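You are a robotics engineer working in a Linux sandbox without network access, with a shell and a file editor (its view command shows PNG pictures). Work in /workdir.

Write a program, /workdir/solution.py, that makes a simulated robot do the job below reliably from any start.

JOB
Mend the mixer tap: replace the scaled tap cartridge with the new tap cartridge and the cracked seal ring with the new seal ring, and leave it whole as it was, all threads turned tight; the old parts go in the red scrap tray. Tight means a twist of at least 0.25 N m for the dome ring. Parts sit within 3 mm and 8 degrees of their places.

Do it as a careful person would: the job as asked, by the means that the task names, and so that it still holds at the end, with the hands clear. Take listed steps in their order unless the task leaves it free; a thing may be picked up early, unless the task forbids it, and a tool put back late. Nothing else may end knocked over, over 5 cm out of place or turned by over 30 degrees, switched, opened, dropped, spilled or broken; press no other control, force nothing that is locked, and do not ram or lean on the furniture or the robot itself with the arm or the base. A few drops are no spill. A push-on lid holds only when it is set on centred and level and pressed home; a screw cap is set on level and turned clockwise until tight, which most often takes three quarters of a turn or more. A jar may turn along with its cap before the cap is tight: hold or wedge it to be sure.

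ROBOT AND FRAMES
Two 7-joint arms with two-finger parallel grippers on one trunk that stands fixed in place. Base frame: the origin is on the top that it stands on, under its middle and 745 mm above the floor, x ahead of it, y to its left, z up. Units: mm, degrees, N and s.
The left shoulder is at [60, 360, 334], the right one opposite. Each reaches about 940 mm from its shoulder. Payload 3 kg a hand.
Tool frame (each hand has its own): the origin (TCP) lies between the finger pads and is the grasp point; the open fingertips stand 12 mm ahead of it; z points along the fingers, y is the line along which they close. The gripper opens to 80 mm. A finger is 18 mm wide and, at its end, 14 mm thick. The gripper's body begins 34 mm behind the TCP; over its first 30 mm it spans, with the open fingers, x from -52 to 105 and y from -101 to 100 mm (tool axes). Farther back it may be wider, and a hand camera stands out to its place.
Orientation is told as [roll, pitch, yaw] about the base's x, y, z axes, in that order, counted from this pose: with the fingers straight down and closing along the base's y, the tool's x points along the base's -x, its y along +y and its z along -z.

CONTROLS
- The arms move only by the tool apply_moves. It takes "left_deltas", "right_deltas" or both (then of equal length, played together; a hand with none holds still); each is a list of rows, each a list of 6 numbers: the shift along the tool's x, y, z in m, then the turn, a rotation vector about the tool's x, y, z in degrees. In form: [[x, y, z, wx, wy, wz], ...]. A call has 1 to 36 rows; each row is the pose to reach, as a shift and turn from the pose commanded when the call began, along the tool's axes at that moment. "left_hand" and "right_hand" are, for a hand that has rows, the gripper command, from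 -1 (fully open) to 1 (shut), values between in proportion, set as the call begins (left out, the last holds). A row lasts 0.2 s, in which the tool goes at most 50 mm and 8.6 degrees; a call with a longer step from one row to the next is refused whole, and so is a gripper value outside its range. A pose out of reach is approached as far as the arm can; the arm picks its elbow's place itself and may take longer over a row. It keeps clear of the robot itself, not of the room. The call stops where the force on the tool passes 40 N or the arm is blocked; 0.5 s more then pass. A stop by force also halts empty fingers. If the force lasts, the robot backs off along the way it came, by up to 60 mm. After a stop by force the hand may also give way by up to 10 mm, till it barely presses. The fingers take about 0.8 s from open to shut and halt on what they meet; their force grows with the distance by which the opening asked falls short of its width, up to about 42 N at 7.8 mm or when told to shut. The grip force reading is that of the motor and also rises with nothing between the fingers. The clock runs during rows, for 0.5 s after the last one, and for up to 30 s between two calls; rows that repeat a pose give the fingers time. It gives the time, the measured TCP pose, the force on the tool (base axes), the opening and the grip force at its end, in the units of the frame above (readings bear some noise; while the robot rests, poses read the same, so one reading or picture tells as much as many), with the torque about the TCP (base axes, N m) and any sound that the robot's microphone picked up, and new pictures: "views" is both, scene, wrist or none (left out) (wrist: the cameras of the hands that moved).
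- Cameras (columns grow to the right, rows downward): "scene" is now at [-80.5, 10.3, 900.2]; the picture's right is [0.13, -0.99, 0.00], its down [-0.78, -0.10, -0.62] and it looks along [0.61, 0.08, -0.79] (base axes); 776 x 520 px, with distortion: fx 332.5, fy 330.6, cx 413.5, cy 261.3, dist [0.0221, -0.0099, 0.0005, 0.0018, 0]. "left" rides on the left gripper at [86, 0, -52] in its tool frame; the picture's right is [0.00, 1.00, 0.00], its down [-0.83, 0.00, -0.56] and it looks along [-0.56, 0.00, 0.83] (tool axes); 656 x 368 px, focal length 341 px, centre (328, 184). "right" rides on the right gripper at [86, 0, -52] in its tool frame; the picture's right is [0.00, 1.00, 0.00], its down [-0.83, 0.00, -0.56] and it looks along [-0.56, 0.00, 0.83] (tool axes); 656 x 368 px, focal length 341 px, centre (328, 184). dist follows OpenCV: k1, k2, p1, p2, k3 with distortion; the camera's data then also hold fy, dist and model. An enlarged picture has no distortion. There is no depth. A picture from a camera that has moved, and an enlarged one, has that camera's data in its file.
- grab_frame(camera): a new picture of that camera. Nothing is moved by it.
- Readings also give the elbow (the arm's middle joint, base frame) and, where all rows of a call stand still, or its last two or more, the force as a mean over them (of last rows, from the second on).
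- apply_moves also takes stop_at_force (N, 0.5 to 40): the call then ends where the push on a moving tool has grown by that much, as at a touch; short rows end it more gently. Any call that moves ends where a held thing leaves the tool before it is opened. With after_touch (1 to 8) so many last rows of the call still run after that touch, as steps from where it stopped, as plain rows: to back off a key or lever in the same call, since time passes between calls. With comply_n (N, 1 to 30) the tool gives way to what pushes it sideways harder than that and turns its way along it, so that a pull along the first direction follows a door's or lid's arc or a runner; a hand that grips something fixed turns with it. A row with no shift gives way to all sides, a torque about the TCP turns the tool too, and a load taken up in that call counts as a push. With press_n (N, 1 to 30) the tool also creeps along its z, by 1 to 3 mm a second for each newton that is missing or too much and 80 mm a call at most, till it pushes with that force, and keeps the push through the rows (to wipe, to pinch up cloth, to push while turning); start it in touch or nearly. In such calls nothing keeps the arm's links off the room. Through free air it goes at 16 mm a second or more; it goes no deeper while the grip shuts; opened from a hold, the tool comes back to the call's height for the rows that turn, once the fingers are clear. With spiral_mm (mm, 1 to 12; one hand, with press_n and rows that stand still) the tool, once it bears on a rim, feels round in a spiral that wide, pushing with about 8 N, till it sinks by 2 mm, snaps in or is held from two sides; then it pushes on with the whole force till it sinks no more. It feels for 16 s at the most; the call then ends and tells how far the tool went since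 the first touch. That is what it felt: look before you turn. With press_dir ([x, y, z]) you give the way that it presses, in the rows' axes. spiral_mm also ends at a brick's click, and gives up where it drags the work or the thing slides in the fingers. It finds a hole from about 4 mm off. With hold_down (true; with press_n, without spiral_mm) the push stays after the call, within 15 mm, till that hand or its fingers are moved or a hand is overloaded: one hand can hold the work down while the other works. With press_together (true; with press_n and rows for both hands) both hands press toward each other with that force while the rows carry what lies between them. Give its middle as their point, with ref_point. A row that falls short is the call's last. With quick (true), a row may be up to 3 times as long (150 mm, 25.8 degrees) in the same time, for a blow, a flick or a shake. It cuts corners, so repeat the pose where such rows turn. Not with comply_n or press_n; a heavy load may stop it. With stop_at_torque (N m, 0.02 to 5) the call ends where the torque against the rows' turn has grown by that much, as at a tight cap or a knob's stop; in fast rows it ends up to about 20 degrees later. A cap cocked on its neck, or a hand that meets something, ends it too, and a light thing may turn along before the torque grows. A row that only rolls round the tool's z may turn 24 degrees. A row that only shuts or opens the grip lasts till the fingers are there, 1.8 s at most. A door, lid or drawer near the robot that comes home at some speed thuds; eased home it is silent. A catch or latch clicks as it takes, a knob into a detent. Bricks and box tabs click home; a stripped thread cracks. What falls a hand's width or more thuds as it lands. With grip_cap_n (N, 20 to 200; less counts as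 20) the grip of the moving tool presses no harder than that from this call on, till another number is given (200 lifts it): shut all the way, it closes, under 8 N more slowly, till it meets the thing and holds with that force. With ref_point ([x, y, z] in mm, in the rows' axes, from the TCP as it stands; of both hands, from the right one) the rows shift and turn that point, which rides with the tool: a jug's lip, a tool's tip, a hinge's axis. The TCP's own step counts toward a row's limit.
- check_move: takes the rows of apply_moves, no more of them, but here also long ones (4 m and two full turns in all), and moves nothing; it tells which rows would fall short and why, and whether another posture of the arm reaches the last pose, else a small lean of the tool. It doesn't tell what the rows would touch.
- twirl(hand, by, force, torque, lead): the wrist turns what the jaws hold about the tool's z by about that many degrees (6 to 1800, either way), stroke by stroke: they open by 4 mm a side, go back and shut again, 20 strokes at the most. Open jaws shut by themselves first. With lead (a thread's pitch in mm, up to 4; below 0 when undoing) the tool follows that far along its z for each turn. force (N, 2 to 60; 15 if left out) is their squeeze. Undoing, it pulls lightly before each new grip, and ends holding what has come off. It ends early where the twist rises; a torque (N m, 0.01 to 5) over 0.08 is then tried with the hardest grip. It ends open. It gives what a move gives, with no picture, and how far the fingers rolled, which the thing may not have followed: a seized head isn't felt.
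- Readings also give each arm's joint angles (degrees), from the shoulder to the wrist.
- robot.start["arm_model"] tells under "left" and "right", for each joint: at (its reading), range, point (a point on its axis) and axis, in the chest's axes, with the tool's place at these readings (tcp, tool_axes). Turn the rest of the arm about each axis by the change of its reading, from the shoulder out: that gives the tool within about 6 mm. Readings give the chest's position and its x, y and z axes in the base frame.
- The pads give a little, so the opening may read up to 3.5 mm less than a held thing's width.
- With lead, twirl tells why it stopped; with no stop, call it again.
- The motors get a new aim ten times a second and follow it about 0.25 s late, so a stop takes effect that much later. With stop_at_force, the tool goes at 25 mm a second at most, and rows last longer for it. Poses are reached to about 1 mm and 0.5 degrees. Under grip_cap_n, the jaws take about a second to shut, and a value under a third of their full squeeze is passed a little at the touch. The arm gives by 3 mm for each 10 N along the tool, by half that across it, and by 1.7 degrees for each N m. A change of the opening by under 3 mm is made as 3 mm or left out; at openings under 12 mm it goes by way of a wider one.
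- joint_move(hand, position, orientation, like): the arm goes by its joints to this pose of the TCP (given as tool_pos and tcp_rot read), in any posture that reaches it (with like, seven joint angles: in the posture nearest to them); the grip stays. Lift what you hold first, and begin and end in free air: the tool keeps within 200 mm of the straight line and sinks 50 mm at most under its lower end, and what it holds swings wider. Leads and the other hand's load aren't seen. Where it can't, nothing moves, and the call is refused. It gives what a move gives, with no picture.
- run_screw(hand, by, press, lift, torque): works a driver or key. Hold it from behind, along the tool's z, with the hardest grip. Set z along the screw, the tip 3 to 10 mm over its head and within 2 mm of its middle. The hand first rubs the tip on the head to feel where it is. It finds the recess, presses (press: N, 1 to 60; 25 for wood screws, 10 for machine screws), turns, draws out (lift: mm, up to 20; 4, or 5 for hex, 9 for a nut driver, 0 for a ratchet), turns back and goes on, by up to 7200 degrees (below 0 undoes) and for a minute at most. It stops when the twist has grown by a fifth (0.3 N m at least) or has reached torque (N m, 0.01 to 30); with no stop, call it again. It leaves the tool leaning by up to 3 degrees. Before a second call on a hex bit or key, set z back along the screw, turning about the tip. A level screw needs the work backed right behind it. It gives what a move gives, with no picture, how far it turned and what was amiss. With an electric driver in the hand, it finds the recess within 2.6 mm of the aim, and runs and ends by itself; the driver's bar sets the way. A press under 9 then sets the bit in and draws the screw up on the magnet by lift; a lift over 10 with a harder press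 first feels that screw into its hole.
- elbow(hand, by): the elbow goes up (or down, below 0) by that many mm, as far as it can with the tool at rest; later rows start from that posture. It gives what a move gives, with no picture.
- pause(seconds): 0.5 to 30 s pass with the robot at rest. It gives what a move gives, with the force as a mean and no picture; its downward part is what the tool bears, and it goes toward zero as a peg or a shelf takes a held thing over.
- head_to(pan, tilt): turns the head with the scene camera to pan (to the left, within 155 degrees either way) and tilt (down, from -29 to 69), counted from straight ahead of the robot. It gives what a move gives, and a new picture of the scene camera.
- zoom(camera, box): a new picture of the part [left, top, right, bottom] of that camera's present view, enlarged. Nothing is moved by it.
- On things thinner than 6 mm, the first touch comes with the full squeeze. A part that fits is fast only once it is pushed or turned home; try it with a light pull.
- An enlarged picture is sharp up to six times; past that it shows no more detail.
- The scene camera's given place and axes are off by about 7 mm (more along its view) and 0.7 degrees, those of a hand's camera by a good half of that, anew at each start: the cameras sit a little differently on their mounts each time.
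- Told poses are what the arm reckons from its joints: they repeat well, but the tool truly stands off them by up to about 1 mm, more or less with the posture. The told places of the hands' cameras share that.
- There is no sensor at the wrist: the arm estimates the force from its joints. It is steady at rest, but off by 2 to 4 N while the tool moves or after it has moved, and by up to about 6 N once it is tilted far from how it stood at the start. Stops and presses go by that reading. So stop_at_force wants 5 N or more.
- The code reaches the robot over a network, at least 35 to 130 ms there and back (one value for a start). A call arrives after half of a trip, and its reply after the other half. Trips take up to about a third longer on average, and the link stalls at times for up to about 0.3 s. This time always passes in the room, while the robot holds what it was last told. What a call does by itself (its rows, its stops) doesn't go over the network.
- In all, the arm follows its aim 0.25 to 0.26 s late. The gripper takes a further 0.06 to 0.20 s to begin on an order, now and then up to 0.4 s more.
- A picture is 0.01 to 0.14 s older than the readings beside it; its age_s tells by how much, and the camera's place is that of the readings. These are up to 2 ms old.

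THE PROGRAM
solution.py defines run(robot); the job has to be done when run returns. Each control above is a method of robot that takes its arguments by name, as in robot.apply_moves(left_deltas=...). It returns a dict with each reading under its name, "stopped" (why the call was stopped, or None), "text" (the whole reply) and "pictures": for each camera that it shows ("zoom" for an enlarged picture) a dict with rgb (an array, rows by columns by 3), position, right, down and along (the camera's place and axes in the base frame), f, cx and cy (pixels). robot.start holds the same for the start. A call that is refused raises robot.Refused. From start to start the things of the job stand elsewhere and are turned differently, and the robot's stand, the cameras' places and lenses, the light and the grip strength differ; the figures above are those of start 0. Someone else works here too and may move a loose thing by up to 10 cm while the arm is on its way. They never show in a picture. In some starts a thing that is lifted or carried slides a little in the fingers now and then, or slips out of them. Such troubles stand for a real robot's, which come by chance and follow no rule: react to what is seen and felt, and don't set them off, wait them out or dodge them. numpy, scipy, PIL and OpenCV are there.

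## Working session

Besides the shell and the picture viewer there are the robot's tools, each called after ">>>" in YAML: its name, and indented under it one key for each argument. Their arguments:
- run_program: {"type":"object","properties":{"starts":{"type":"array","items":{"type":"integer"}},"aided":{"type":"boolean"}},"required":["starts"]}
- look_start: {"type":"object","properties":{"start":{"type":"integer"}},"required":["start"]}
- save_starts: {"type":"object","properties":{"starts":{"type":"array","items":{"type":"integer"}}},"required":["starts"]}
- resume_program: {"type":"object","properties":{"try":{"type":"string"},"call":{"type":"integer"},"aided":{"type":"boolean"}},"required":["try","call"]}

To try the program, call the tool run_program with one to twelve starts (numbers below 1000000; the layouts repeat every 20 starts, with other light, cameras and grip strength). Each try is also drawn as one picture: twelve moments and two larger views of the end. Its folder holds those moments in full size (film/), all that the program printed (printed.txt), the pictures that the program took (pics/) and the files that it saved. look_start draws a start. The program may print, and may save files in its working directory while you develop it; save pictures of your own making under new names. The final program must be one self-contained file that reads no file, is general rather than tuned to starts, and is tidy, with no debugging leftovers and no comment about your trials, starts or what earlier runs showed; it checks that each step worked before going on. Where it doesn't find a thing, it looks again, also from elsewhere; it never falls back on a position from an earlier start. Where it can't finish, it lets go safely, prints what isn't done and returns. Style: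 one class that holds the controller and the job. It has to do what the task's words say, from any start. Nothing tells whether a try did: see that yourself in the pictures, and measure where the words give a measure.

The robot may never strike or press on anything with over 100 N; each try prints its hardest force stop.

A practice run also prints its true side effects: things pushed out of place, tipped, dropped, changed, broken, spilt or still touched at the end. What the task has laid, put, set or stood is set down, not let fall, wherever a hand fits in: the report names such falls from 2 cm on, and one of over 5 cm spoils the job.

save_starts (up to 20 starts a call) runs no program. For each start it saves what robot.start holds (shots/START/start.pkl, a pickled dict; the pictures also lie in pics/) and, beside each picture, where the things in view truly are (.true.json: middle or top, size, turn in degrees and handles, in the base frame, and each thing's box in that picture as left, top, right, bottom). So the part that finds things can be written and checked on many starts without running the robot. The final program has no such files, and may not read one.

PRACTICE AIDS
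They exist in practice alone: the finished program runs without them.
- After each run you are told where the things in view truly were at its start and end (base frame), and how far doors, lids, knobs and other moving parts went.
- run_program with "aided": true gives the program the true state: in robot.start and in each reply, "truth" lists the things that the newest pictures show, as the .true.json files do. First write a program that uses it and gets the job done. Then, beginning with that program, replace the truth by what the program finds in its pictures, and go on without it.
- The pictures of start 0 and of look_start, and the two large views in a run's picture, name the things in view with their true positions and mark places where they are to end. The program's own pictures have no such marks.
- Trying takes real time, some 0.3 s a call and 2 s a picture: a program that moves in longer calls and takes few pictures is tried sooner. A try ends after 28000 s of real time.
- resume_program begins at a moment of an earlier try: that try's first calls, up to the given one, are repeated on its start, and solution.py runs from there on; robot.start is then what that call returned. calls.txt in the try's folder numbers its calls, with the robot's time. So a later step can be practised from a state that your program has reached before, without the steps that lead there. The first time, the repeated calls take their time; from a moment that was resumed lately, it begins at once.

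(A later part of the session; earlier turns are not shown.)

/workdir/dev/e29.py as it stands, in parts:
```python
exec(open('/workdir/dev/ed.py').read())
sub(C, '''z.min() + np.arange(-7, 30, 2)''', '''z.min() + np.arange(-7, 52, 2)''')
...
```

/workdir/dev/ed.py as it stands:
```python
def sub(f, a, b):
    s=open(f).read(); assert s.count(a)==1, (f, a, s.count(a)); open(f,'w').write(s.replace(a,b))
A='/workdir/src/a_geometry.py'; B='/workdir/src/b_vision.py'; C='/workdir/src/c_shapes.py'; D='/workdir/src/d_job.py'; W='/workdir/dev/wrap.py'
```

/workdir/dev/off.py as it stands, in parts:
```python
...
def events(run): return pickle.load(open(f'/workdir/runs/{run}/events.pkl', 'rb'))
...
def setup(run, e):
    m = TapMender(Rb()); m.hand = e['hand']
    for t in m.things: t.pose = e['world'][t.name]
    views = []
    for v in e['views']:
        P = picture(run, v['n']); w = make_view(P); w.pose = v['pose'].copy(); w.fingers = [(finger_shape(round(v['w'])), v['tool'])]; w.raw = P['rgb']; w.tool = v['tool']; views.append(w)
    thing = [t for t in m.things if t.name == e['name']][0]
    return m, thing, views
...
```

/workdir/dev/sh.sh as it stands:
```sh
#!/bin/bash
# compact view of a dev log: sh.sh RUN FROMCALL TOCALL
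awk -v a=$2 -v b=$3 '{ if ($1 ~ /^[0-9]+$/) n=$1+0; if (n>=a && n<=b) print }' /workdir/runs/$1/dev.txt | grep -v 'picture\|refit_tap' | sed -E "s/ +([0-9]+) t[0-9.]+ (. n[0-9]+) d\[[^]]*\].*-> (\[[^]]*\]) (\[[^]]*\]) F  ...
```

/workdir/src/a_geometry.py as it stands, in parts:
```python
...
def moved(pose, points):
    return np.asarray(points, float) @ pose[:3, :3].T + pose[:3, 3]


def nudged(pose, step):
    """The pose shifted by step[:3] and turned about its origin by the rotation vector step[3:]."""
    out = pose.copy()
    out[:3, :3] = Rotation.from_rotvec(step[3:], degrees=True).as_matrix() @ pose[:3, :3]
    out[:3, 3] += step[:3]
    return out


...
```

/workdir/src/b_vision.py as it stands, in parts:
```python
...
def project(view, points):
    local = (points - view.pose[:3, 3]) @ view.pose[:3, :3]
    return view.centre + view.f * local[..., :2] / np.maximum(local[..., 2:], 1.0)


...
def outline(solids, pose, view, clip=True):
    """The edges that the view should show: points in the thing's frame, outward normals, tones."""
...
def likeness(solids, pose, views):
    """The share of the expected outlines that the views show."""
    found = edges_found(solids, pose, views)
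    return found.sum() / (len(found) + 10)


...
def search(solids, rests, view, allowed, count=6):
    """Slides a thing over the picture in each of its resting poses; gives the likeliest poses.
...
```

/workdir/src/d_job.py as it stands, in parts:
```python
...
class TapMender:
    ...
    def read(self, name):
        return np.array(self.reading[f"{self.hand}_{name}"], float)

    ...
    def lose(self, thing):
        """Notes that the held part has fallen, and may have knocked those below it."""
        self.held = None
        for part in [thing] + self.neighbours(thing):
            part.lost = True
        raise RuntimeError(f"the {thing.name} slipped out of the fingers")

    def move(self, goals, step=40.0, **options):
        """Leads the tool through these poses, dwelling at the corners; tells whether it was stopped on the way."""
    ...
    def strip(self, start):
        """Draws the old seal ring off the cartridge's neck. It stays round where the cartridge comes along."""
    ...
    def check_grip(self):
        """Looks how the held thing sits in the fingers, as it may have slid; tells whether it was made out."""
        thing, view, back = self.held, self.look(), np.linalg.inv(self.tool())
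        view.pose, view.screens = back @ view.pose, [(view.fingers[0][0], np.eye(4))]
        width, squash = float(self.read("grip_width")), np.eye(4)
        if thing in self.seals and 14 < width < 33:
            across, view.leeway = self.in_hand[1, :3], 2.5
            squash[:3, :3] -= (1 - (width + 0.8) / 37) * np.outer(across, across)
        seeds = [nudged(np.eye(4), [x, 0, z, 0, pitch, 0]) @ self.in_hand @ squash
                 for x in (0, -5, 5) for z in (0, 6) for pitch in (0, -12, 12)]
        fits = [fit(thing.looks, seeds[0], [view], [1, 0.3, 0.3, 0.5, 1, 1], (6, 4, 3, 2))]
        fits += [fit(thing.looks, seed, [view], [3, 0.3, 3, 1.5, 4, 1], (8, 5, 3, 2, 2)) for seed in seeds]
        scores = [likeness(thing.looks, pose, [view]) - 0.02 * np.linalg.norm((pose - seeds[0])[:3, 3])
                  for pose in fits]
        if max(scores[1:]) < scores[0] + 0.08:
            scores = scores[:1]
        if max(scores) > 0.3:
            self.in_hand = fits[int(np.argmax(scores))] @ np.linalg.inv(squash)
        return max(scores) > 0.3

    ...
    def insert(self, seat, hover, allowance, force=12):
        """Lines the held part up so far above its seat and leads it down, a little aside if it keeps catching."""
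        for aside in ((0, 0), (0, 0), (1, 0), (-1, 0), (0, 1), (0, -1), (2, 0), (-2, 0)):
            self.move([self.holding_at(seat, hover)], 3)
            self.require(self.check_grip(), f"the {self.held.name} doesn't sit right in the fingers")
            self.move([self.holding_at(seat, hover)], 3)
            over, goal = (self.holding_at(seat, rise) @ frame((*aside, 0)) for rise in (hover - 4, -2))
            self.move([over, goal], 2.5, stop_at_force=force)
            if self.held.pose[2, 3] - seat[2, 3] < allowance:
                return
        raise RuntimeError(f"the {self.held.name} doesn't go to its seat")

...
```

>>> run_program:
  starts: [72,73,74,75,76,77,78,79,80,81,82,83]
  aided: true

```text
start 72: the program ran to its end; ended at 671 s after 381 calls; force stops 0; side effects: none; picture: runs/079_start72/film.png
truly, at the start (base frame, mm): tap cartridge middle [692.0, 278.0, 17.0], turned -45.0 degrees; seal ring middle [612.0, 202.0, 23.0], turned 45.0 degrees; dome ring middle [502.0, 21.0, 98.0], turned 45.0 degrees; tap lever middle [525.0, -2.0, 131.0], turned 45.0 degrees; red scrap tray top [674.0, 90.0, 16.0], turned 45.0 degrees; tap body middle [521.0, 2.0, 54.0], turned 45.0 degrees; scrap tray middle [674.0, 90.0, 25.0], turned 45.0 degrees; blue pyjama top middle [421.0, 582.0, 39.0], its own corners (two of the hem, then the upper outer ends) [[609.0, 566.0, 2.0], [404.0, 769.0, 2.0], [387.0, 647.0, 47.0], [481.0, 546.0, 47.0]], the middle of its top edge [491.0, 654.0, 47.0], 43% lying open; mixer tap board middle [513.0, 11.0, 11.0], turned 45.0 degrees
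truly, at the end (base frame, mm): tap cartridge middle [503.0, 20.0, 98.0], turned 45.0 degrees; seal ring middle [502.0, 21.0, 99.0], turned 0.0 degrees; dome ring middle [502.0, 21.0, 98.0], turned 167.0 degrees; tap lever middle [525.0, -2.0, 131.0], turned 44.0 degrees; scaled tap cartridge middle [648.0, 62.0, 50.0], turned 45.0 degrees; cracked seal ring middle [701.0, 118.0, 19.0], turned 142.0 degrees; red scrap tray top [674.0, 90.0, 16.0], turned 45.0 degrees; blue pyjama top middle [421.0, 582.0, 39.0], its own corners (two of the hem, then the upper outer ends) [[609.0, 566.0, 2.0], [404.0, 769.0, 2.0], [387.0, 647.0, 47.0], [481.0, 546.0, 47.0]], the middle of its top edge [491.0, 654.0, 47.0], 43% lying open
Trouble in fitting the new seal ring: the new seal ring has moved
The tap is mended.

start 73: the program ran to its end; ended at 526 s after 319 calls; force stops 1, the hardest at 40 N; side effects: none; picture: runs/079_start73/film.png
truly, at the start (base frame, mm): tap cartridge middle [422.0, 104.0, 46.0], turned -122.0 degrees; seal ring middle [506.0, 166.0, 23.0], turned 45.0 degrees; dome ring middle [396.0, -14.0, 98.0], turned 45.0 degrees; tap lever middle [419.0, -37.0, 131.0], turned 45.0 degrees; red scrap tray top [557.0, 55.0, 16.0], turned -154.0 degrees; scrap tray middle [557.0, 55.0, 25.0], turned -154.0 degrees; tap body middle [415.0, -33.0, 54.0], turned 45.0 degrees; mixer tap leaflet middle [217.0, 170.0, 133.0], turned 45.0 degrees; mixer tap board middle [407.0, -25.0, 11.0], turned 45.0 degrees
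truly, at the end (base frame, mm): tap cartridge middle [396.0, -16.0, 98.0], turned 45.0 degrees; seal ring middle [395.0, -15.0, 99.0], turned 61.0 degrees; dome ring middle [395.0, -14.0, 98.0], turned 172.0 degrees; tap lever middle [418.0, -37.0, 131.0], turned 45.0 degrees; scaled tap cartridge middle [523.0, 36.0, 50.0], turned 42.0 degrees; cracked seal ring middle [593.0, 72.0, 19.0], turned 104.0 degrees; red scrap tray top [557.0, 55.0, 16.0], turned -154.0 degrees; blue pyjama top middle [315.0, 547.0, 39.0], its own corners (two of the hem, then the upper outer ends) [[503.0, 531.0, 2.0], [298.0, 734.0, 2.0], [281.0, 611.0, 47.0], [375.0, 511.0, 47.0]], the middle of its top edge [385.0, 619.0, 47.0], 43% lying open
The tap is mended.

start 74: the program ran to its end; ended at 546 s after 319 calls; force stops 0; side effects: none; picture: runs/079_start74/film.png
truly, at the start (base frame, mm): tap cartridge middle [472.0, 255.0, 46.0], turned 122.0 degrees; seal ring middle [541.0, 272.0, 23.0], turned 45.0 degrees; dome ring middle [431.0, 92.0, 98.0], turned 45.0 degrees; tap lever middle [454.0, 69.0, 131.0], turned 45.0 degrees; red scrap tray top [603.0, 161.0, 16.0], turned 45.0 degrees; mixer tap leaflet middle [259.0, 243.0, 133.0], turned 44.0 degrees; tap body middle [450.0, 73.0, 54.0], turned 45.0 degrees; scrap tray middle [603.0, 161.0, 25.0], turned 45.0 degrees; mixer tap board middle [442.0, 81.0, 11.0], turned 45.0 degrees; blue pyjama top middle [350.0, 653.0, 39.0], its own corners (two of the hem, then the upper outer ends) [[538.0, 637.0, 2.0], [334.0, 840.0, 2.0], [316.0, 718.0, 47.0], [410.0, 617.0, 47.0]], the middle of its top edge [420.0, 725.0, 47.0], 43% lying open
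truly, at the end (base frame, mm): tap cartridge middle [431.0, 91.0, 98.0], turned 45.0 degrees; seal ring middle [430.0, 92.0, 99.0], turned 3.0 degrees; dome ring middle [431.0, 92.0, 98.0], turned 151.0 degrees; tap lever middle [453.0, 69.0, 131.0], turned 44.0 degrees; scaled tap cartridge middle [577.0, 132.0, 50.0], turned 45.0 degrees; cracked seal ring middle [631.0, 189.0, 19.0], turned 135.0 degrees; red scrap tray top [603.0, 161.0, 16.0], turned 45.0 degrees; blue pyjama top middle [350.0, 653.0, 39.0], its own corners (two of the hem, then the upper outer ends) [[538.0, 637.0, 2.0], [334.0, 840.0, 2.0], [316.0, 718.0, 47.0], [410.0, 617.0, 47.0]], the middle of its top edge [420.0, 725.0, 47.0], 43% lying open
The tap is mended.

start 75: the program ran to its end; ended at 600 s after 340 calls; force stops 1, the hardest at 40 N; side effects: none; picture: runs/079_start75/film.png
truly, at the start (base frame, mm): tap cartridge middle [594.0, 139.0, 46.0], turned -47.0 degrees; seal ring middle [612.0, 202.0, 23.0], turned 45.0 degrees; dome ring middle [502.0, 21.0, 98.0], turned 45.0 degrees; tap lever middle [525.0, -2.0, 131.0], turned 45.0 degrees; red scrap tray top [674.0, 90.0, 16.0], turned 45.0 degrees; tap body middle [521.0, 2.0, 54.0], turned 45.0 degrees; mixer tap board middle [513.0, 11.0, 11.0], turned 45.0 degrees; scrap tray middle [674.0, 90.0, 25.0], turned 45.0 degrees; blue pyjama top middle [421.0, 582.0, 39.0], its own corners (two of the hem, then the upper outer ends) [[609.0, 566.0, 2.0], [404.0, 769.0, 2.0], [387.0, 647.0, 47.0], [481.0, 546.0, 47.0]], the middle of its top edge [491.0, 654.0, 47.0], 43% lying open; mixer tap leaflet middle [276.0, 165.0, 133.0], turned 37.0 degrees
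truly, at the end (base frame, mm): tap cartridge middle [503.0, 20.0, 98.0], turned 45.0 degrees; seal ring middle [501.0, 22.0, 99.0], turned 29.0 degrees; dome ring middle [502.0, 21.0, 98.0], turned -171.0 degrees; tap lever middle [525.0, -2.0, 131.0], turned 45.0 degrees; scaled tap cartridge middle [647.0, 61.0, 50.0], turned 45.0 degrees; cracked seal ring middle [701.0, 116.0, 19.0], turned -179.0 degrees; red scrap tray top [674.0, 90.0, 16.0], turned 45.0 degrees; blue pyjama top middle [421.0, 582.0, 39.0], its own corners (two of the hem, then the upper outer ends) [[609.0, 566.0, 2.0], [404.0, 769.0, 2.0], [387.0, 647.0, 47.0], [481.0, 546.0, 47.0]], the middle of its top edge [491.0, 654.0, 47.0], 43% lying open
The tap is mended.

start 76: the program ran to its end; ended at 598 s after 349 calls; force stops 0; side effects: none; picture: runs/079_start76/film.png
truly, at the start (base frame, mm): tap cartridge middle [434.0, 101.0, 46.0], turned -142.0 degrees; seal ring middle [612.0, 202.0, 23.0], turned 45.0 degrees; dome ring middle [502.0, 21.0, 98.0], turned 45.0 degrees; tap lever middle [525.0, -2.0, 131.0], turned 45.0 degrees; red scrap tray top [674.0, 90.0, 16.0], turned 45.0 degrees; tap body middle [521.0, 2.0, 54.0], turned 45.0 degrees; scrap tray middle [674.0, 90.0, 25.0], turned 45.0 degrees; mixer tap leaflet middle [287.0, 156.0, 133.0], turned 43.0 degrees; mixer tap board middle [513.0, 11.0, 11.0], turned 45.0 degrees
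truly, at the end (base frame, mm): tap cartridge middle [504.0, 21.0, 98.0], turned 44.0 degrees; seal ring middle [502.0, 22.0, 99.0], turned 29.0 degrees; dome ring middle [502.0, 22.0, 98.0], turned 167.0 degrees; tap lever middle [525.0, -2.0, 131.0], turned 44.0 degrees; scaled tap cartridge middle [649.0, 61.0, 50.0], turned 45.0 degrees; cracked seal ring middle [701.0, 118.0, 19.0], turned 157.0 degrees; red scrap tray top [674.0, 90.0, 16.0], turned 45.0 degrees; blue pyjama top middle [421.0, 582.0, 39.0], its own corners (two of the hem, then the upper outer ends) [[609.0, 566.0, 2.0], [404.0, 769.0, 2.0], [387.0, 647.0, 47.0], [481.0, 546.0, 47.0]], the middle of its top edge [491.0, 654.0, 47.0], 43% lying open
The tap is mended.

start 77: the program ran to its end; ended at 529 s after 320 calls; force stops 0; side effects: none; picture: runs/079_start77/film.png
truly, at the start (base frame, mm): tap cartridge middle [429.0, 159.0, 46.0], turned -75.0 degrees; seal ring middle [541.0, 202.0, 23.0], turned 45.0 degrees; dome ring middle [431.0, 21.0, 98.0], turned 45.0 degrees; tap lever middle [454.0, -2.0, 131.0], turned 45.0 degrees; red scrap tray top [561.0, 68.0, 16.0], turned -48.0 degrees; mixer tap leaflet middle [258.0, 199.0, 133.0], turned 41.0 degrees; blue pyjama top middle [350.0, 582.0, 39.0], its own corners (two of the hem, then the upper outer ends) [[538.0, 566.0, 2.0], [334.0, 769.0, 2.0], [316.0, 647.0, 47.0], [410.0, 546.0, 47.0]], the middle of its top edge [420.0, 654.0, 47.0], 43% lying open; tap body middle [450.0, 2.0, 54.0], turned 45.0 degrees; scrap tray middle [561.0, 68.0, 25.0], turned -48.0 degrees; mixer tap board middle [442.0, 11.0, 11.0], turned 45.0 degrees
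truly, at the end (base frame, mm): tap cartridge middle [432.0, 21.0, 98.0], turned 45.0 degrees; seal ring middle [430.0, 22.0, 99.0], turned 45.0 degrees; dome ring middle [431.0, 22.0, 98.0], turned -175.0 degrees; tap lever middle [453.0, -2.0, 131.0], turned 44.0 degrees; scaled tap cartridge middle [536.0, 97.0, 50.0], turned 42.0 degrees; cracked seal ring middle [587.0, 39.0, 19.0], turned 12.0 degrees; red scrap tray top [561.0, 68.0, 16.0], turned -48.0 degrees; blue pyjama top middle [350.0, 582.0, 39.0], its own corners (two of the hem, then the upper outer ends) [[538.0, 566.0, 2.0], [334.0, 769.0, 2.0], [316.0, 647.0, 47.0], [410.0, 546.0, 47.0]], the middle of its top edge [420.0, 654.0, 47.0], 43% lying open
The tap is mended.

start 78: the program ran to its end; ended at 523 s after 321 calls; force stops 0; side effects: none; picture: runs/079_start78/film.png
truly, at the start (base frame, mm): tap cartridge middle [431.0, 140.0, 46.0], turned 79.0 degrees; seal ring middle [541.0, 202.0, 23.0], turned 45.0 degrees; dome ring middle [431.0, 21.0, 98.0], turned 45.0 degrees; tap lever middle [454.0, -2.0, 131.0], turned 45.0 degrees; red scrap tray top [580.0, 65.0, 16.0], turned 151.0 degrees; mixer tap leaflet middle [231.0, 189.0, 133.0], turned 48.0 degrees; tap body middle [450.0, 2.0, 54.0], turned 45.0 degrees; mixer tap board middle [442.0, 11.0, 11.0], turned 45.0 degrees; scrap tray middle [580.0, 65.0, 25.0], turned 151.0 degrees
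truly, at the end (base frame, mm): tap cartridge middle [432.0, 21.0, 98.0], turned 45.0 degrees; seal ring middle [431.0, 22.0, 99.0], turned 45.0 degrees; dome ring middle [431.0, 22.0, 98.0], turned 154.0 degrees; tap lever middle [454.0, -2.0, 131.0], turned 44.0 degrees; scaled tap cartridge middle [548.0, 83.0, 50.0], turned 46.0 degrees; cracked seal ring middle [614.0, 47.0, 19.0], turned 45.0 degrees; red scrap tray top [580.0, 65.0, 16.0], turned 151.0 degrees; blue pyjama top middle [350.0, 582.0, 39.0], its own corners (two of the hem, then the upper outer ends) [[538.0, 566.0, 2.0], [334.0, 769.0, 2.0], [316.0, 647.0, 47.0], [410.0, 546.0, 47.0]], the middle of its top edge [420.0, 654.0, 47.0], 43% lying open
The tap is mended.

start 79: the program ran to its end; ended at 508 s after 321 calls; force stops 0; side effects: none; picture: runs/079_start79/film.png
truly, at the start (base frame, mm): tap cartridge middle [502.0, 156.0, 46.0], turned 30.0 degrees; seal ring middle [541.0, 202.0, 23.0], turned 45.0 degrees; dome ring middle [431.0, 21.0, 98.0], turned 45.0 degrees; tap lever middle [454.0, -2.0, 131.0], turned 45.0 degrees; red scrap tray top [603.0, 90.0, 16.0], turned 45.0 degrees; tap body middle [450.0, 2.0, 54.0], turned 45.0 degrees; mixer tap board middle [442.0, 11.0, 11.0], turned 45.0 degrees; mixer tap leaflet middle [252.0, 175.0, 133.0], turned 42.0 degrees; scrap tray middle [603.0, 90.0, 25.0], turned 45.0 degrees; blue pyjama top middle [350.0, 582.0, 39.0], its own corners (two of the hem, then the upper outer ends) [[538.0, 566.0, 2.0], [334.0, 769.0, 2.0], [316.0, 647.0, 47.0], [410.0, 546.0, 47.0]], the middle of its top edge [420.0, 654.0, 47.0], 43% lying open
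truly, at the end (base frame, mm): tap cartridge middle [432.0, 20.0, 98.0], turned 45.0 degrees; seal ring middle [431.0, 21.0, 99.0], turned 15.0 degrees; dome ring middle [431.0, 21.0, 98.0], turned 155.0 degrees; tap lever middle [453.0, -2.0, 131.0], turned 44.0 degrees; scaled tap cartridge middle [577.0, 62.0, 50.0], turned 45.0 degrees; cracked seal ring middle [631.0, 117.0, 19.0], turned 135.0 degrees; red scrap tray top [603.0, 90.0, 16.0], turned 45.0 degrees; blue pyjama top middle [350.0, 582.0, 39.0], its own corners (two of the hem, then the upper outer ends) [[538.0, 566.0, 2.0], [334.0, 769.0, 2.0], [316.0, 647.0, 47.0], [410.0, 546.0, 47.0]], the middle of its top edge [420.0, 654.0, 47.0], 43% lying open
The tap is mended.

start 80: the program ran to its end; ended at 704 s after 413 calls; force stops 1, the hardest at 40 N; side effects: none; picture: runs/079_start80/film.png
truly, at the start (base frame, mm): tap cartridge middle [479.0, 140.0, 46.0], turned -72.0 degrees; seal ring middle [612.0, 202.0, 23.0], turned 45.0 degrees; dome ring middle [502.0, 21.0, 98.0], turned 45.0 degrees; tap lever middle [525.0, -2.0, 131.0], turned 45.0 degrees; red scrap tray top [674.0, 90.0, 16.0], turned 45.0 degrees; mixer tap leaflet middle [270.0, 176.0, 133.0], turned 44.0 degrees; tap body middle [521.0, 2.0, 54.0], turned 45.0 degrees; scrap tray middle [674.0, 90.0, 25.0], turned 45.0 degrees; mixer tap board middle [513.0, 11.0, 11.0], turned 45.0 degrees; blue pyjama top middle [421.0, 582.0, 39.0], its own corners (two of the hem, then the upper outer ends) [[609.0, 566.0, 2.0], [404.0, 769.0, 2.0], [387.0, 647.0, 47.0], [481.0, 546.0, 47.0]], the middle of its top edge [491.0, 654.0, 47.0], 43% lying open
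truly, at the end (base frame, mm): tap cartridge middle [503.0, 19.0, 98.0], turned 45.0 degrees; seal ring middle [502.0, 20.0, 99.0], turned 14.0 degrees; dome ring middle [502.0, 20.0, 98.0], turned 165.0 degrees; tap lever middle [526.0, -2.0, 131.0], turned 46.0 degrees; scaled tap cartridge middle [648.0, 61.0, 50.0], turned 44.0 degrees; cracked seal ring middle [701.0, 115.0, 19.0], turned -165.0 degrees; red scrap tray top [674.0, 90.0, 16.0], turned 45.0 degrees; blue pyjama top middle [421.0, 582.0, 39.0], its own corners (two of the hem, then the upper outer ends) [[609.0, 566.0, 2.0], [404.0, 769.0, 2.0], [387.0, 647.0, 47.0], [481.0, 546.0, 47.0]], the middle of its top edge [491.0, 654.0, 47.0], 43% lying open
Trouble in fitting the new seal ring: the new seal ring doesn't sit right in the fingers
Trouble in freeing the hand: the new seal ring met something on its way down
Trouble in fitting the new seal ring: the new cartridge has left its seat
Trouble in fitting the new seal ring: the fingers missed the new seal ring
The tap is mended.

start 81: the program ran to its end; ended at 608 s after 366 calls; force stops 0; side effects: none; picture: runs/079_start81/film.png
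truly, at the start (base frame, mm): tap cartridge middle [568.0, 112.0, 46.0], turned -11.0 degrees; seal ring middle [612.0, 202.0, 23.0], turned 45.0 degrees; dome ring middle [502.0, 21.0, 98.0], turned 45.0 degrees; tap lever middle [525.0, -2.0, 131.0], turned 45.0 degrees; red scrap tray top [674.0, 90.0, 16.0], turned 45.0 degrees; scrap tray middle [674.0, 90.0, 25.0], turned 45.0 degrees; mixer tap leaflet middle [263.0, 151.0, 133.0], turned 54.0 degrees; tap body middle [521.0, 2.0, 54.0], turned 45.0 degrees; mixer tap board middle [513.0, 11.0, 11.0], turned 45.0 degrees; blue pyjama top middle [421.0, 582.0, 39.0], its own corners (two of the hem, then the upper outer ends) [[609.0, 566.0, 2.0], [404.0, 769.0, 2.0], [387.0, 647.0, 47.0], [481.0, 546.0, 47.0]], the middle of its top edge [491.0, 654.0, 47.0], 43% lying open
truly, at the end (base frame, mm): tap cartridge middle [504.0, 21.0, 98.0], turned 43.0 degrees; seal ring middle [503.0, 22.0, 99.0], turned 28.0 degrees; dome ring middle [502.0, 22.0, 98.0], turned 168.0 degrees; tap lever middle [525.0, -1.0, 131.0], turned 44.0 degrees; scaled tap cartridge middle [649.0, 61.0, 50.0], turned 44.0 degrees; cracked seal ring middle [702.0, 118.0, 19.0], turned 148.0 degrees; red scrap tray top [674.0, 90.0, 16.0], turned 45.0 degrees; blue pyjama top middle [421.0, 582.0, 39.0], its own corners (two of the hem, then the upper outer ends) [[609.0, 566.0, 2.0], [404.0, 769.0, 2.0], [387.0, 647.0, 47.0], [481.0, 546.0, 47.0]], the middle of its top edge [491.0, 654.0, 47.0], 43% lying open
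Trouble in fitting the lever: the lever doesn't sit right in the fingers
The tap is mended.

start 82: the program ran to its end; ended at 604 s after 345 calls; force stops 0; side effects: none; picture: runs/079_start82/film.png
truly, at the start (base frame, mm): tap cartridge middle [508.0, 147.0, 46.0], turned 19.0 degrees; seal ring middle [541.0, 202.0, 23.0], turned 45.0 degrees; dome ring middle [431.0, 21.0, 98.0], turned 45.0 degrees; tap lever middle [454.0, -2.0, 131.0], turned 45.0 degrees; red scrap tray top [603.0, 90.0, 16.0], turned 45.0 degrees; blue pyjama top middle [350.0, 582.0, 39.0], its own corners (two of the hem, then the upper outer ends) [[538.0, 566.0, 2.0], [334.0, 769.0, 2.0], [316.0, 647.0, 47.0], [410.0, 546.0, 47.0]], the middle of its top edge [420.0, 654.0, 47.0], 43% lying open; mixer tap leaflet middle [248.0, 187.0, 133.0], turned 43.0 degrees; scrap tray middle [603.0, 90.0, 25.0], turned 45.0 degrees; tap body middle [450.0, 2.0, 54.0], turned 45.0 degrees
truly, at the end (base frame, mm): tap cartridge middle [432.0, 21.0, 98.0], turned 45.0 degrees; seal ring middle [430.0, 21.0, 99.0], turned 30.0 degrees; dome ring middle [431.0, 21.0, 98.0], turned -85.0 degrees; tap lever middle [453.0, -2.0, 131.0], turned 44.0 degrees; scaled tap cartridge middle [577.0, 60.0, 50.0], turned 46.0 degrees; cracked seal ring middle [630.0, 117.0, 19.0], turned 151.0 degrees; red scrap tray top [603.0, 90.0, 16.0], turned 45.0 degrees; blue pyjama top middle [350.0, 582.0, 39.0], its own corners (two of the hem, then the upper outer ends) [[538.0, 566.0, 2.0], [334.0, 769.0, 2.0], [316.0, 647.0, 47.0], [410.0, 546.0, 47.0]], the middle of its top edge [420.0, 654.0, 47.0], 43% lying open
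Trouble in taking the lever off: the lever slipped out of the fingers
The tap is mended.

start 83: the program ran to its end; ended at 570 s after 350 calls; force stops 0; side effects: none; picture: runs/079_start83/film.png
truly, at the start (base frame, mm): tap cartridge middle [547.0, 214.0, 46.0], turned -131.0 degrees; seal ring middle [612.0, 202.0, 23.0], turned 45.0 degrees; dome ring middle [502.0, 21.0, 98.0], turned 45.0 degrees; tap lever middle [525.0, -2.0, 131.0], turned 45.0 degrees; red scrap tray top [672.0, 130.0, 16.0], turned -129.0 degrees; blue pyjama top middle [421.0, 582.0, 39.0], its own corners (two of the hem, then the upper outer ends) [[609.0, 566.0, 2.0], [404.0, 769.0, 2.0], [387.0, 647.0, 47.0], [481.0, 546.0, 47.0]], the middle of its top edge [491.0, 654.0, 47.0], 43% lying open; tap body middle [521.0, 2.0, 54.0], turned 45.0 degrees; mixer tap board middle [513.0, 11.0, 11.0], turned 45.0 degrees; scrap tray middle [672.0, 130.0, 25.0], turned -129.0 degrees; mixer tap leaflet middle [260.0, 151.0, 133.0], turned 49.0 degrees
truly, at the end (base frame, mm): tap cartridge middle [503.0, 20.0, 98.0], turned 45.0 degrees; seal ring middle [502.0, 21.0, 99.0], turned 36.0 degrees; dome ring middle [503.0, 21.0, 98.0], turned -165.0 degrees; tap lever middle [526.0, -1.0, 131.0], turned 46.0 degrees; scaled tap cartridge middle [649.0, 99.0, 50.0], turned 50.0 degrees; cracked seal ring middle [697.0, 160.0, 19.0], turned -69.0 degrees; red scrap tray top [672.0, 130.0, 16.0], turned -129.0 degrees; blue pyjama top middle [421.0, 582.0, 39.0], its own corners (two of the hem, then the upper outer ends) [[609.0, 566.0, 2.0], [404.0, 769.0, 2.0], [387.0, 647.0, 47.0], [481.0, 546.0, 47.0]], the middle of its top edge [491.0, 654.0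, 47.0], 43% lying open
The tap is mended.
```

```bash
cd /workdir; grep -v '^    ' runs/079_start80/dev.txt | grep -B12 -A32 -m1 "doesn't sit right" | grep -v 'refit_tap\|!! \(refit\|fit_\)' | cut -c1-200; echo; grep -v '^    ' runs/079_start81/dev.txt | grep -B7 -A10 -m1 "doesn't sit right" | grep -v 'refit_tap\|!! \(refit\|fit_\)' | cut -c1-200; cat dev/t18.py
```

```text
  choose [0.0s] ([602.3, 190.7, 35.1, 135.0, 0.0, 0.0], (0, 14))
  confirm [0.0s] new seal ring p [611.9, 200.2, 20.6] yaw 0.0 tilt 0.0 | err [-0.1, -0.8, 0.6] true yaw 45.0 tilt 0 like 0.73
# put_down (call 210 t353.5)
  choose [0.0s] ([517.9, 154.9, 27.0, 120.0, 0.0, 0.0], None)
  spot [0.1s] new seal ring: p [530.9, 161.2, 12.4] yaw -14.8 tilt 0.0 | err [0.9, -0.8, 0.4] true yaw 29.0 tilt 0 like [0.81, 0.81] tint 0.13
# pick_up new seal ring (call 219 t368.4)
  choose [0.1s] ([530.9, 161.2, 24.1, 135.2, 0.0, 0.0], (150, 50))
  confirm [0.0s] new seal ring p [530.4, 160.7, 12.4] yaw -14.8 tilt 0.0 | err [0.4, -1.3, 0.4] true yaw 29.0 tilt 0 like 0.78
  check_grip [0.2s] new seal ring: True diff [-1.7, 0.1, -0.2] rot [0.0, -0.2, 0.1] like 0.22 p [501.8, 20.8, 144.6] yaw -14.7 tilt 0.3 | err [0.8, -1.2, 0.6] true yaw 17.0 tilt 1
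# insert (call 230 t386.0)
  check_grip [0.2s] new seal ring: True diff [-1.1, 0.1, -0.1] rot [-0.0, 0.1, -0.0] like 0.65 p [501.9, 20.3, 120.5] yaw -14.6 tilt 0.3 | err [0.8, -0.7, 0.5] true yaw 15.0 tilt 0
  check_grip [0.2s] new seal ring: False diff [0.0, 0.0, 0.0] rot [0.0, 0.0, 0.0] like 0.02 p [502.7, 18.8, 119.6] yaw -14.6 tilt 0.3 | err [0.7, -1.2, 13.6] true yaw 15.0 tilt 1
  !! insert: the new seal ring doesn't sit right in the fingers
# free_hand (call 236 t391.3)
# put_down (call 237 t394.3)
  choose [0.6s] ([532.9, 163.4, 27.0, 210.0, -0.0, 0.1], None)
  !! put_down: the new seal ring met something on its way down
# refit new seal ring (call 242 t406.1)
# fit_seal (call 242 t406.1)
  spot [9.0s] new cartridge: p [529.3, 161.2, 11.4] yaw 118.7 tilt 0.0 | err [-0.4, -0.1, -0.6] true yaw 119.0 tilt 0 like [0.57, 0.57] tint 0.11
  spot [17.0s] new cartridge: p [530.3, 161.0, 12.9] yaw 118.4 tilt 0.0 | err [0.6, -0.3, 0.9] true yaw 119.0 tilt 0 like [0.58, 0.11, 0.62] tint 0.07
# free_hand (call 253 t431.5)
# refit new cartridge (call 254 t449.9)
# fit_cartridge (call 254 t449.9)
  spot [1.3s] new cartridge: p [530.4, 160.9, 12.9] yaw 118.9 tilt 0.0 | err [0.7, -0.4, 0.9] true yaw 119.0 tilt 0 like [0.53, 0.45, 0.66] tint 0.06
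# pick_up new cartridge (call 264 t464.6)
  choose [0.0s] ([530.4, 160.9, 76.4, 208.9, 0.0, 0.0], (0, 21))
  confirm [0.1s] new cartridge p [530.4, 161.1, 12.9] yaw 118.9 tilt 0.0 | err [0.7, -0.2, 0.9] true yaw 119.0 tilt 0 like 0.49
# insert (call 272 t478.8)
  check_grip [0.3s] new cartridge: True diff [0.4, 0.0, 0.1] rot [0.1, -0.5, -0.1] like 0.58 p [502.3, 18.7, 105.1] yaw 45.2 tilt 0.6 | err [0.5, -0.6, 0.1] true yaw 46.0 tilt 0
  spot [0.1s] new cartridge: p [502.9, 19.6, 64.1] yaw 45.8 tilt 0.0 | err [-0.1, -1.4, 0.1] true yaw 46.0 tilt 0 like [0.6, 0.66] tint -0.03
# refit new seal ring (call 282 t492.9)
# fit_seal (call 282 t492.9)
  spot [0.1s] new cartridge: p [502.9, 19.5, 64.2] yaw 45.9 tilt 0.0 | err [0.0, -1.5, 0.2] true yaw 46.0 tilt 0 like [0.66, 0.62] tint -0.03
  spot [0.8s] new seal ring: None like 
  spot [2.7s] new seal ring: p [503.4, 19.6, 96.7] yaw 45.5 tilt 0.0 | err [1.4, -0.4, 0.7] true yaw 16.0 tilt 0 like [0.51, 0.0, 0.47, 0.52] tint 0.13

  spot [0.1s] new cartridge: p [502.8, 22.5, 63.9] yaw 44.4 tilt 0.0 | err [-0.2, 0.5, -0.1] true yaw 43.0 tilt 0 like [0.6, 0.7] tint 0.00
  spot [0.1s] lever: p [402.8, -89.4, 11.9] yaw 13.1 tilt 0.0 | err [-0.8, 0.8, -0.1] true yaw 15.0 tilt 0 like [0.52, 0.53]
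# pick_up lever (call 306 t506.2)
  choose [0.0s] ([402.8, -89.4, 26.4, 103.1, 0.0, 0.0], (0, 58))
  confirm [0.1s] lever p [402.9, -89.5, 11.9] yaw 13.0 tilt 0.0 | err [-0.8, 0.7, -0.1] true yaw 15.0 tilt 0 like 0.60
# insert (call 314 t520.6)
  check_grip [0.3s] lever: False diff [0.0, 0.0, 0.0] rot [0.0, 0.0, 0.0] like 0.19 p [503.0, 21.8, 141.2] yaw 44.2 tilt 0.2 | err [-0.4, 0.4, 0.2] true yaw 46.0 tilt 0
  !! insert: the lever doesn't sit right in the fingers
# free_hand (call 316 t521.8)
# put_down (call 317 t524.9)
  choose [0.0s] ([402.5, -90.4, 27.0, 135.0, 0.0, 0.0], None)
  check_grip [0.3s] lever: True diff [-0.5, -0.2, -0.3] rot [-0.9, -1.3, -0.6] like 0.43 p [402.9, -90.3, 90.1] yaw 45.9 tilt 1.5 | err [-0.3, 1.0, -0.6] true yaw 47.0 tilt 0
# refit lever (call 323 t537.8)
# fit_lever (call 323 t537.8)
  spot [0.1s] new cartridge: p [502.8, 22.7, 63.9] yaw 43.8 tilt 0.0 | err [-0.2, 0.6, -0.1] true yaw 43.0 tilt 0 like [0.62, 0.69] tint 0.00
exec(open('/workdir/dev/off.py').read())
import sys
ims=[]
for run,name,k in eval(sys.argv[1]):
    ev=[e for e in events(run) if e['kind']=='spot' and e['name']==name]; e=ev[k]
    m,th,vs=setup(run,e); t=e['truth'].get(_NAMES[name]); print(run,len(ev),len(vs),{a:b for a,b in t.items() if a in('centre','yaw','tilt','size','axes')})
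    row=[]
    for v in (vs*4)[:4]:
        c=project(v,np.array([t['centre']],float))[0]; im=cv2.copyMakeBorder(v.raw,200,200,200,200,0); c=np.clip(c,-80,[736,448]).astype(int)+200
        row.append(cv2.resize(im[c[1]-110:c[1]+110,c[0]-110:c[0]+110],None,fx=1.5,fy=1.5,interpolation=cv2.INTER_CUBIC))
    ims.append(np.hstack(row))
cv2.imwrite('/workdir/v.png',np.vstack(ims)[...,::-1])
```

```bash
cd /workdir; dev/sh.sh 079_start80 224 242 210;  grep -v '^    ' runs/079_start80/dev.txt | grep -A22 'call 282 t492.9' | tail -17 | grep -v 'refit_tap\|!! \(refit\|fit_\)' | cut -c1-180
```

```text
224 r n1 [530.7, 160.5, 25.5] [0.0, 0.1, 135.0] F[0.0, -0.7, 1.8] w 17.2 J [17, 61, 39, 85, -45, 51, -64]  STOP stopped in row 1 (right hand): the force on the tool passed its limit at 40 N (the readings are fr
225 r n7 [531.1, 160.5, 38.6] [0.0, 0.1, 135.0] F[0.4, 1.4, -2.0] w 17.2 J [17, 60, 39, 85, -44, 52, -64]   
226 r n2 [530.8, 160.4, 40.7] [0.0, 0.1, 135.0] F[-0.2, 0.1, -1.9] w 17.2 J [17, 59, 40, 86, -44, 52, -64]   
227 r n14 [503.4, 19.4, 157.5] [0.1, -0.1, 135.4] F[-0.8, 1.8, -0.7] w 17.2 J [-10, 32, 53, 118, -34, 47, -72]   
  check_grip [0.2s] new seal ring: True diff [-1.7, 0.1, -0.2] rot [0.0, -0.2, 0.1] like 0.22 p [501.8, 20.8, 144.6] yaw -14.7 tilt 0.3 | err [0.8, -1.2, 0.6] true yaw 17.0 tilt 1
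229 r n3 [504.1, 18.7, 150.7] [0.1, -0.1, 135.5] F[-0.7, 1.7, -1.7] w 17.2 J [-9, 32, 52, 118, -35, 46, -72]   
230 r n8 [504.2, 18.2, 133.1] [-0.2, 0.2, 135.5] F[0.4, 0.3, 0.0] w 34.9 J [-8, 34, 50, 118, -38, 45, -70]   
# insert (call 230 t386.0)
231 r n1 [504.2, 18.2, 133.3] [-0.2, 0.3, 135.5] F[0.4, 0.2, -0.1] w 35.5 J [-8, 34, 50, 118, -38, 45, -70]   
  check_grip [0.2s] new seal ring: True diff [-1.1, 0.1, -0.1] rot [-0.0, 0.1, -0.0] like 0.65 p [501.9, 20.3, 120.5] yaw -14.6 tilt 0.3 | err [0.8, -0.7, 0.5] true yaw 15.0 tilt 0
233 r n1 [505.3, 18.5, 133.1] [-0.2, 0.2, 135.5] F[-0.3, 0.4, 0.7] w 35.5 J [-8, 34, 50, 118, -38, 45, -70]   
234 r n12 [505.6, 18.2, 122.4] [0.2, 0.3, 135.5] F[0.8, -1.0, -0.4] w 22.3 J [-7, 35, 48, 118, -38, 44, -70]  STOP stopped in row 8 (right hand): the force on the tool changed by as much as was asked; the comma
235 r n4 [505.1, 16.8, 132.4] [0.2, 0.3, 135.5] F[-0.2, 0.8, -3.0] w 22.3 J [-8, 34, 49, 118, -37, 45, -71]   
  check_grip [0.2s] new seal ring: False diff [0.0, 0.0, 0.0] rot [0.0, 0.0, 0.0] like 0.02 p [502.7, 18.8, 119.6] yaw -14.6 tilt 0.3 | err [0.7, -1.2, 13.6] true yaw 15.0 tilt 1
  !! insert: the new seal ring doesn't sit right in the fingers
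  !! fit_seal: the new seal ring doesn't sit right in the fingers
  !! refit: the new seal ring doesn't sit right in the fingers
# free_hand (call 236 t391.3)
237 r n11 [504.9, 17.2, 152.8] [0.2, 0.3, 135.5] F[0.6, 2.0, -3.8] w 22.3 J [-9, 32, 52, 118, -35, 47, -72]   
# put_down (call 237 t394.3)
  choose [0.6s] ([532.9, 163.4, 27.0, 210.0, -0.0, 0.1], None)
238 r n16 [533.2, 163.6, 105.5] [-0.2, 0.0, -150.3] F[0.5, 0.7, -2.3] w 22.3 J [9, 59, 52, 86, -51, 61, -136]   
239 r n15 [533.7, 163.8, 70.5] [-0.2, 0.0, -150.3] F[0.2, 0.6, -1.0] w 22.3 J [10, 62, 50, 85, -52, 58, -136]  STOP stopped in row 10 (right hand): the force on the tool changed by as much as was asked; the com
  !! put_down: the new seal ring met something on its way down
240 r n12 [533.7, 163.9, 70.4] [-0.2, -0.1, -150.3] F[1.6, 0.3, -0.2] w 22.3 J [11, 62, 50, 85, -52, 58, -136]  STOP stopped in row 3 (right hand): the force on the tool changed by as much as was asked; the com
241 r n1 [533.7, 163.9, 70.3] [-0.2, -0.1, -150.3] F[2.0, 0.6, -0.5] w 50.3 J [11, 62, 50, 85, -52, 58, -136]   
242 r n10 [532.7, 162.8, 169.4] [-0.2, -0.1, -150.4] F[0.2, 1.5, -2.7] w 50.3 J [8, 53, 55, 86, -46, 65, -138]   
# refit new seal ring (call 242 t406.1)
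# fit_seal (call 242 t406.1)
  spot [0.1s] new seal ring: p [502.3, 19.3, 96.1] yaw 45.7 tilt 0.0 | err [0.3, -0.7, 0.1] true yaw 16.0 tilt 0 like [0.64, 0.59] tint 0.13
# pick_up new seal ring (call 302 t525.1)
  choose [0.1s] ([502.3, 19.3, 104.1, 135.7, 0.0, 0.0], (0, 50))
  confirm [0.0s] new seal ring p [502.4, 19.3, 96.1] yaw 45.7 tilt 0.0 | err [0.4, -0.7, 0.1] true yaw 16.0 tilt 0 like 0.66
  !! pick_up: the fingers missed the new seal ring
# free_hand (call 307 t532.9)
# refit new seal ring (call 309 t535.8)
  spot [0.1s] new seal ring: p [502.2, 19.2, 96.4] yaw 45.8 tilt 0.0 | err [0.2, -0.8, 0.4] true yaw 16.0 tilt 0 like [0.62, 0.59] tint 0.14
# refit dome ring (call 314 t541.4)
# fit_dome (call 314 t541.4)
  spot [0.1s] new seal ring: p [502.3, 19.3, 96.5] yaw 45.8 tilt 0.0 | err [0.3, -0.7, 0.5] true yaw 16.0 tilt 0 like [0.58, 0.62] tint 0.13
  spot [0.1s] dome ring: p [361.2, -8.5, 11.9] yaw -135.0 tilt 0.0 | err [0.2, -0.5, -0.1] true yaw 110.0 tilt 0 like [0.63, 0.69]
# pick_up dome ring (call 322 t550.6)
```

```bash
cd /workdir; for f in runs/0{55,56,60,68,70,75,79}_start*/dev.txt; do grep -A1 -h '^# insert' $f | grep -o ' w [0-9.]*' ; done | awk '{print int($2)}' | sort -n | uniq -c | tr '\n' ';'; echo; grep -h -A2 '^# insert' <(for f in runs/0{55,56,60,75,79}_start*/dev.txt; do grep -v '^    ' $f; done) | grep check_grip | sed -E 's/.*\] ([a-z ]+): (True|False).*like ([0-9.]+).*/\1 \3/' | sort | awk '{k=$1$2; if($2 ~ /^0/) k=$1; if(c[k]++<6) s[k]=s[k]" "$NF} END{for(k in s) print k,c[k],s[k]}'; cd dev; cat > t24.py <<'EOF'
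exec(open('/workdir/dev/off.py').read())
run='079_start81'; ims=[]
for e in [e for e in events(run) if e['kind']=='grip' and e['name']=='lever'][1:]:
    m,th,vs=setup(run,e); v=vs[0]; v.screens=[(v.fingers[0][0],np.eye(4))]
    im=cv2.resize(v.raw,None,fx=1.5,fy=1.5); pts,_,_=outline(th.looks,e['pose'],v)
    for p in project(v,moved(e['pose'],pts)): cv2.circle(im,tuple(((p+0.5)*1.5).astype(int)),1,(255,0,0),-1)
    print(likeness(th.looks,e['pose'],[v]),len(pts)); ims.append(im[100:,280:700])
cv2.imwrite('/workdir/v.png',np.hstack(ims[:3])[...,::-1])
EOF
python3 t24.py
```

```text
      1 7;     68 8;     22 35;     43 36;      1 37;      7 43;     57 44;     27 48;     38 49;
newcartridge 51  0.43 0.51 0.51 0.52 0.52 0.54
lever 56  0.19 0.41 0.42 0.46 0.47 0.47
newseal 59  0.02 0.39 0.45 0.46 0.48 0.48
domering 49  0.37 0.40 0.40 0.41 0.42 0.43
0.18649293551635282 89
0.15550881911070075 93
0.44592061179484244 93
```

View /workdir/v.png

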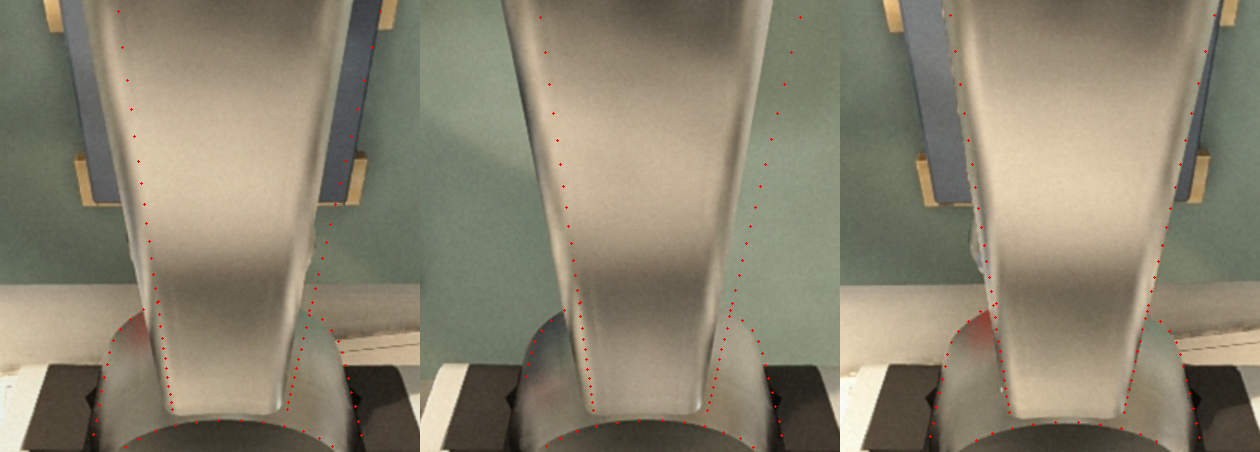

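```bash
cd /workdir; cat > dev/_e.py <<'EOF'
exec(open('/workdir/dev/ed.py').read())
sub(D, '''        seeds = [nudged(np.eye(4), [x, 0, z, 0, pitch, 0]) @ self.in_hand @ squash
                 for x in (0, -5, 5) for z in (0, 6) for pitch in (0, -12, 12)]
''', '''        slides = [(x, 0, z, 0, pitch, 0) for x in (0, -5, 5) for z in (0, 6) for pitch in (0, -12, 12)]
        twists = [(0, 0, 0, 0, 0, yaw) for yaw in (-2.5, 2.5)]
        seeds = [nudged(np.eye(4), step) @ self.in_hand @ squash for step in slides + twists]
''')
sub(D, '''        for aside in ((0, 0), (0, 0), (1, 0), (-1, 0), (0, 1), (0, -1), (2, 0), (-2, 0)):
''', '''        width = self.read("grip_width")
        for aside in ((0, 0), (0, 0), (1, 0), (-1, 0), (0, 1), (0, -1), (2, 0), (-2, 0)):
''')
sub(D, '''            self.move([over, goal], 2.5, stop_at_force=force)
''', '''            self.move([over, goal], 2.5, stop_at_force=force)
            if self.read("grip_width") < width - 8:
                self.lose(self.held)
''')
EOF
python3 dev/_e.py; python3 - <<'EOF'
import glob,re,collections
c=collections.defaultdict(list)
for f in sorted(glob.glob('/workdir/runs/0[567][0-9]_start*/dev.txt')):
    if f.split('/')[-2][:3] not in('055','056','060','075','079'): continue
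    ctx=''; job=''
    for l in open(f):
        if l.startswith('# '):
            ctx=re.sub(r' \(call.*','',l[2:].strip())
            if ctx.split()[0] in('refit','scrap','take_off'): job=ctx
        if 'passed its limit' in l:
            opt=re.search(r'\{[^}]*\}',l); o=re.sub(r': [-0-9.]+','',opt.group(0)) if opt else ''
            c[(job,ctx,o)].append(f.split('/')[-2].replace('_start',':')+'@'+l.split()[0])
for k,v in c.items(): print(k,len(v),v[:5])
EOF
grep -h -B0 -A0 "w 3[0-4]\.\|w 2[5-9]\." runs/0{55,56,60,75,79}_start*/dev.txt | grep "stop_at_force': 9" | wc -l; grep -h "stop_at_force': 9" runs/0{55,56,60,75,79}_start*/dev.txt | grep -o ' w [0-9]*' | sort | uniq -c
```

```text
('refit new seal ring', 'pick_up new seal ring', "{'right_hand'}") 4 ['055:27@248', '055:37@205', '079:73@204', '079:80@224']
('refit lever', 'insert', "{'stop_at_force'}") 7 ['055:35@323', '056:33@307', '056:45@320', '056:47@342', '060:48@304']
('refit new cartridge', 'pick_up new cartridge', "{'stop_at_force'}") 5 ['075:67@211', '075:67@249', '075:67@268', '075:67@287', '075:67@307']
0
      1  w 22
     13  w 35
     42  w 36
      2  w 37
```

```bash
cd /workdir; for x in 055_start27:248 055_start37:205 079_start73:204 079_start80:224; do r=${x%:*}; n=${x#*:}; dev/sh.sh $r $((n-1)) $((n+1)) 100 | grep -v 'confirm\|^#\|choose'; done; echo; for r in 72 74 75 76 77 78 79 81 82 83; do grep -B1 "'right_hand': 1.0} -> \[[0-9.-]*, [0-9.-]*, 2[2-6]\.[0-9]\].* w 1[5-9]" runs/079_start$r/dev.txt | tail -2 | sed -E 's/.*-> \[[^,]*,[^,]*, ([0-9.]*)\] \[[^]]*\] F (\[[^]]*\]).* w ([0-9.]*).*/z \1 F \2 w \3/' | tr '\n' '|'; echo; done
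```

```text
247 r n5 [292.4, -6.5, 24.3] [0.1, 0.1, 150.3] F[1.0, -1.9, -0.2] w 50.0 J [26, 24, 22, 147, -41, 14
248 r n1 [291.9, -6.7, 25.3] [0.2, 0.0, 150.3] F[-0.3, -2.2, 2.6] w 17.5 J [26, 24, 22, 147, -41, 14
249 r n7 [292.4, -6.6, 39.0] [0.2, 0.0, 150.3] F[-0.5, -0.8, -0.2] w 17.2 J [24, 22, 26, 148, -38, 1
204 r n5 [440.9, -113.4, 25.0] [0.1, -0.1, 90.2] F[-0.7, -0.6, 0.4] w 49.7 J [10, 26, 18, 142, -30, 
205 r n1 [441.0, -113.7, 24.7] [0.0, -0.2, 90.2] F[-1.3, 0.1, 0.3] w 34.7 J [10, 26, 18, 142, -30, 1
206 r n8 [440.9, -113.8, 39.1] [0.0, -0.2, 90.1] F[-1.2, -0.8, 0.0] w 34.7 J [8, 23, 20, 143, -28, 1
203 r n5 [447.2, 148.8, 24.7] [-0.1, 0.2, 150.2] F[1.0, 1.3, 1.0] w 49.9 J [26, 48, 28, 103, -35, 38
204 r n1 [446.9, 148.6, 24.8] [0.0, 0.2, 150.2] F[-0.4, -1.2, 2.0] w 17.5 J [26, 48, 28, 103, -35, 3
205 r n8 [447.3, 148.3, 38.8] [0.0, 0.2, 150.2] F[0.3, -0.3, -1.1] w 17.5 J [25, 46, 29, 104, -34, 3
223 r n5 [530.8, 160.5, 24.2] [0.1, 0.1, 135.0] F[-0.2, -1.5, 1.2] w 49.5 J [17, 61, 39, 84, -45, 51
224 r n1 [530.7, 160.5, 25.5] [0.0, 0.1, 135.0] F[0.0, -0.7, 1.8] w 17.2 J [17, 61, 39, 85, -45, 51,
225 r n7 [531.1, 160.5, 38.6] [0.0, 0.1, 135.0] F[0.4, 1.4, -2.0] w 17.2 J [17, 60, 39, 85, -44, 52,

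z 24.3 F [-0.2, 0.8, 1.4] w 50.0|z 24.5 F [-2.5, 0.8, 0.6] w 17.2|
z 24.3 F [0.0, -0.1, 3.0] w 49.9|z 24.5 F [-1.1, 1.5, 1.8] w 17.4|
z 24.5 F [-1.3, 1.0, 1.3] w 49.9|z 24.7 F [-1.1, 1.1, 1.6] w 17.7|
z 25.4 F [1.5, -2.8, 0.9] w 50.2|z 25.5 F [0.6, -3.2, 2.4] w 18.5|
z 24.7 F [0.1, 0.6, 1.6] w 49.6|z 24.6 F [0.6, 0.7, 1.3] w 17.7|
z 24.4 F [1.8, 1.7, 1.7] w 49.6|z 24.2 F [0.5, 0.8, 1.6] w 17.3|
z 24.6 F [0.3, -0.7, 1.1] w 49.9|z 25.0 F [0.4, -1.1, 1.2] w 18.2|
z 24.9 F [1.4, 0.2, 4.5] w 50.1|z 24.9 F [1.0, 0.2, 5.8] w 17.4|
z 24.4 F [-0.5, -0.9, 0.0] w 50.2|z 25.5 F [-1.3, -1.3, 2.8] w 17.5|
z 24.9 F [-0.5, 0.4, 0.4] w 49.6|z 25.3 F [-0.5, -0.1, 0.5] w 18.2|
```

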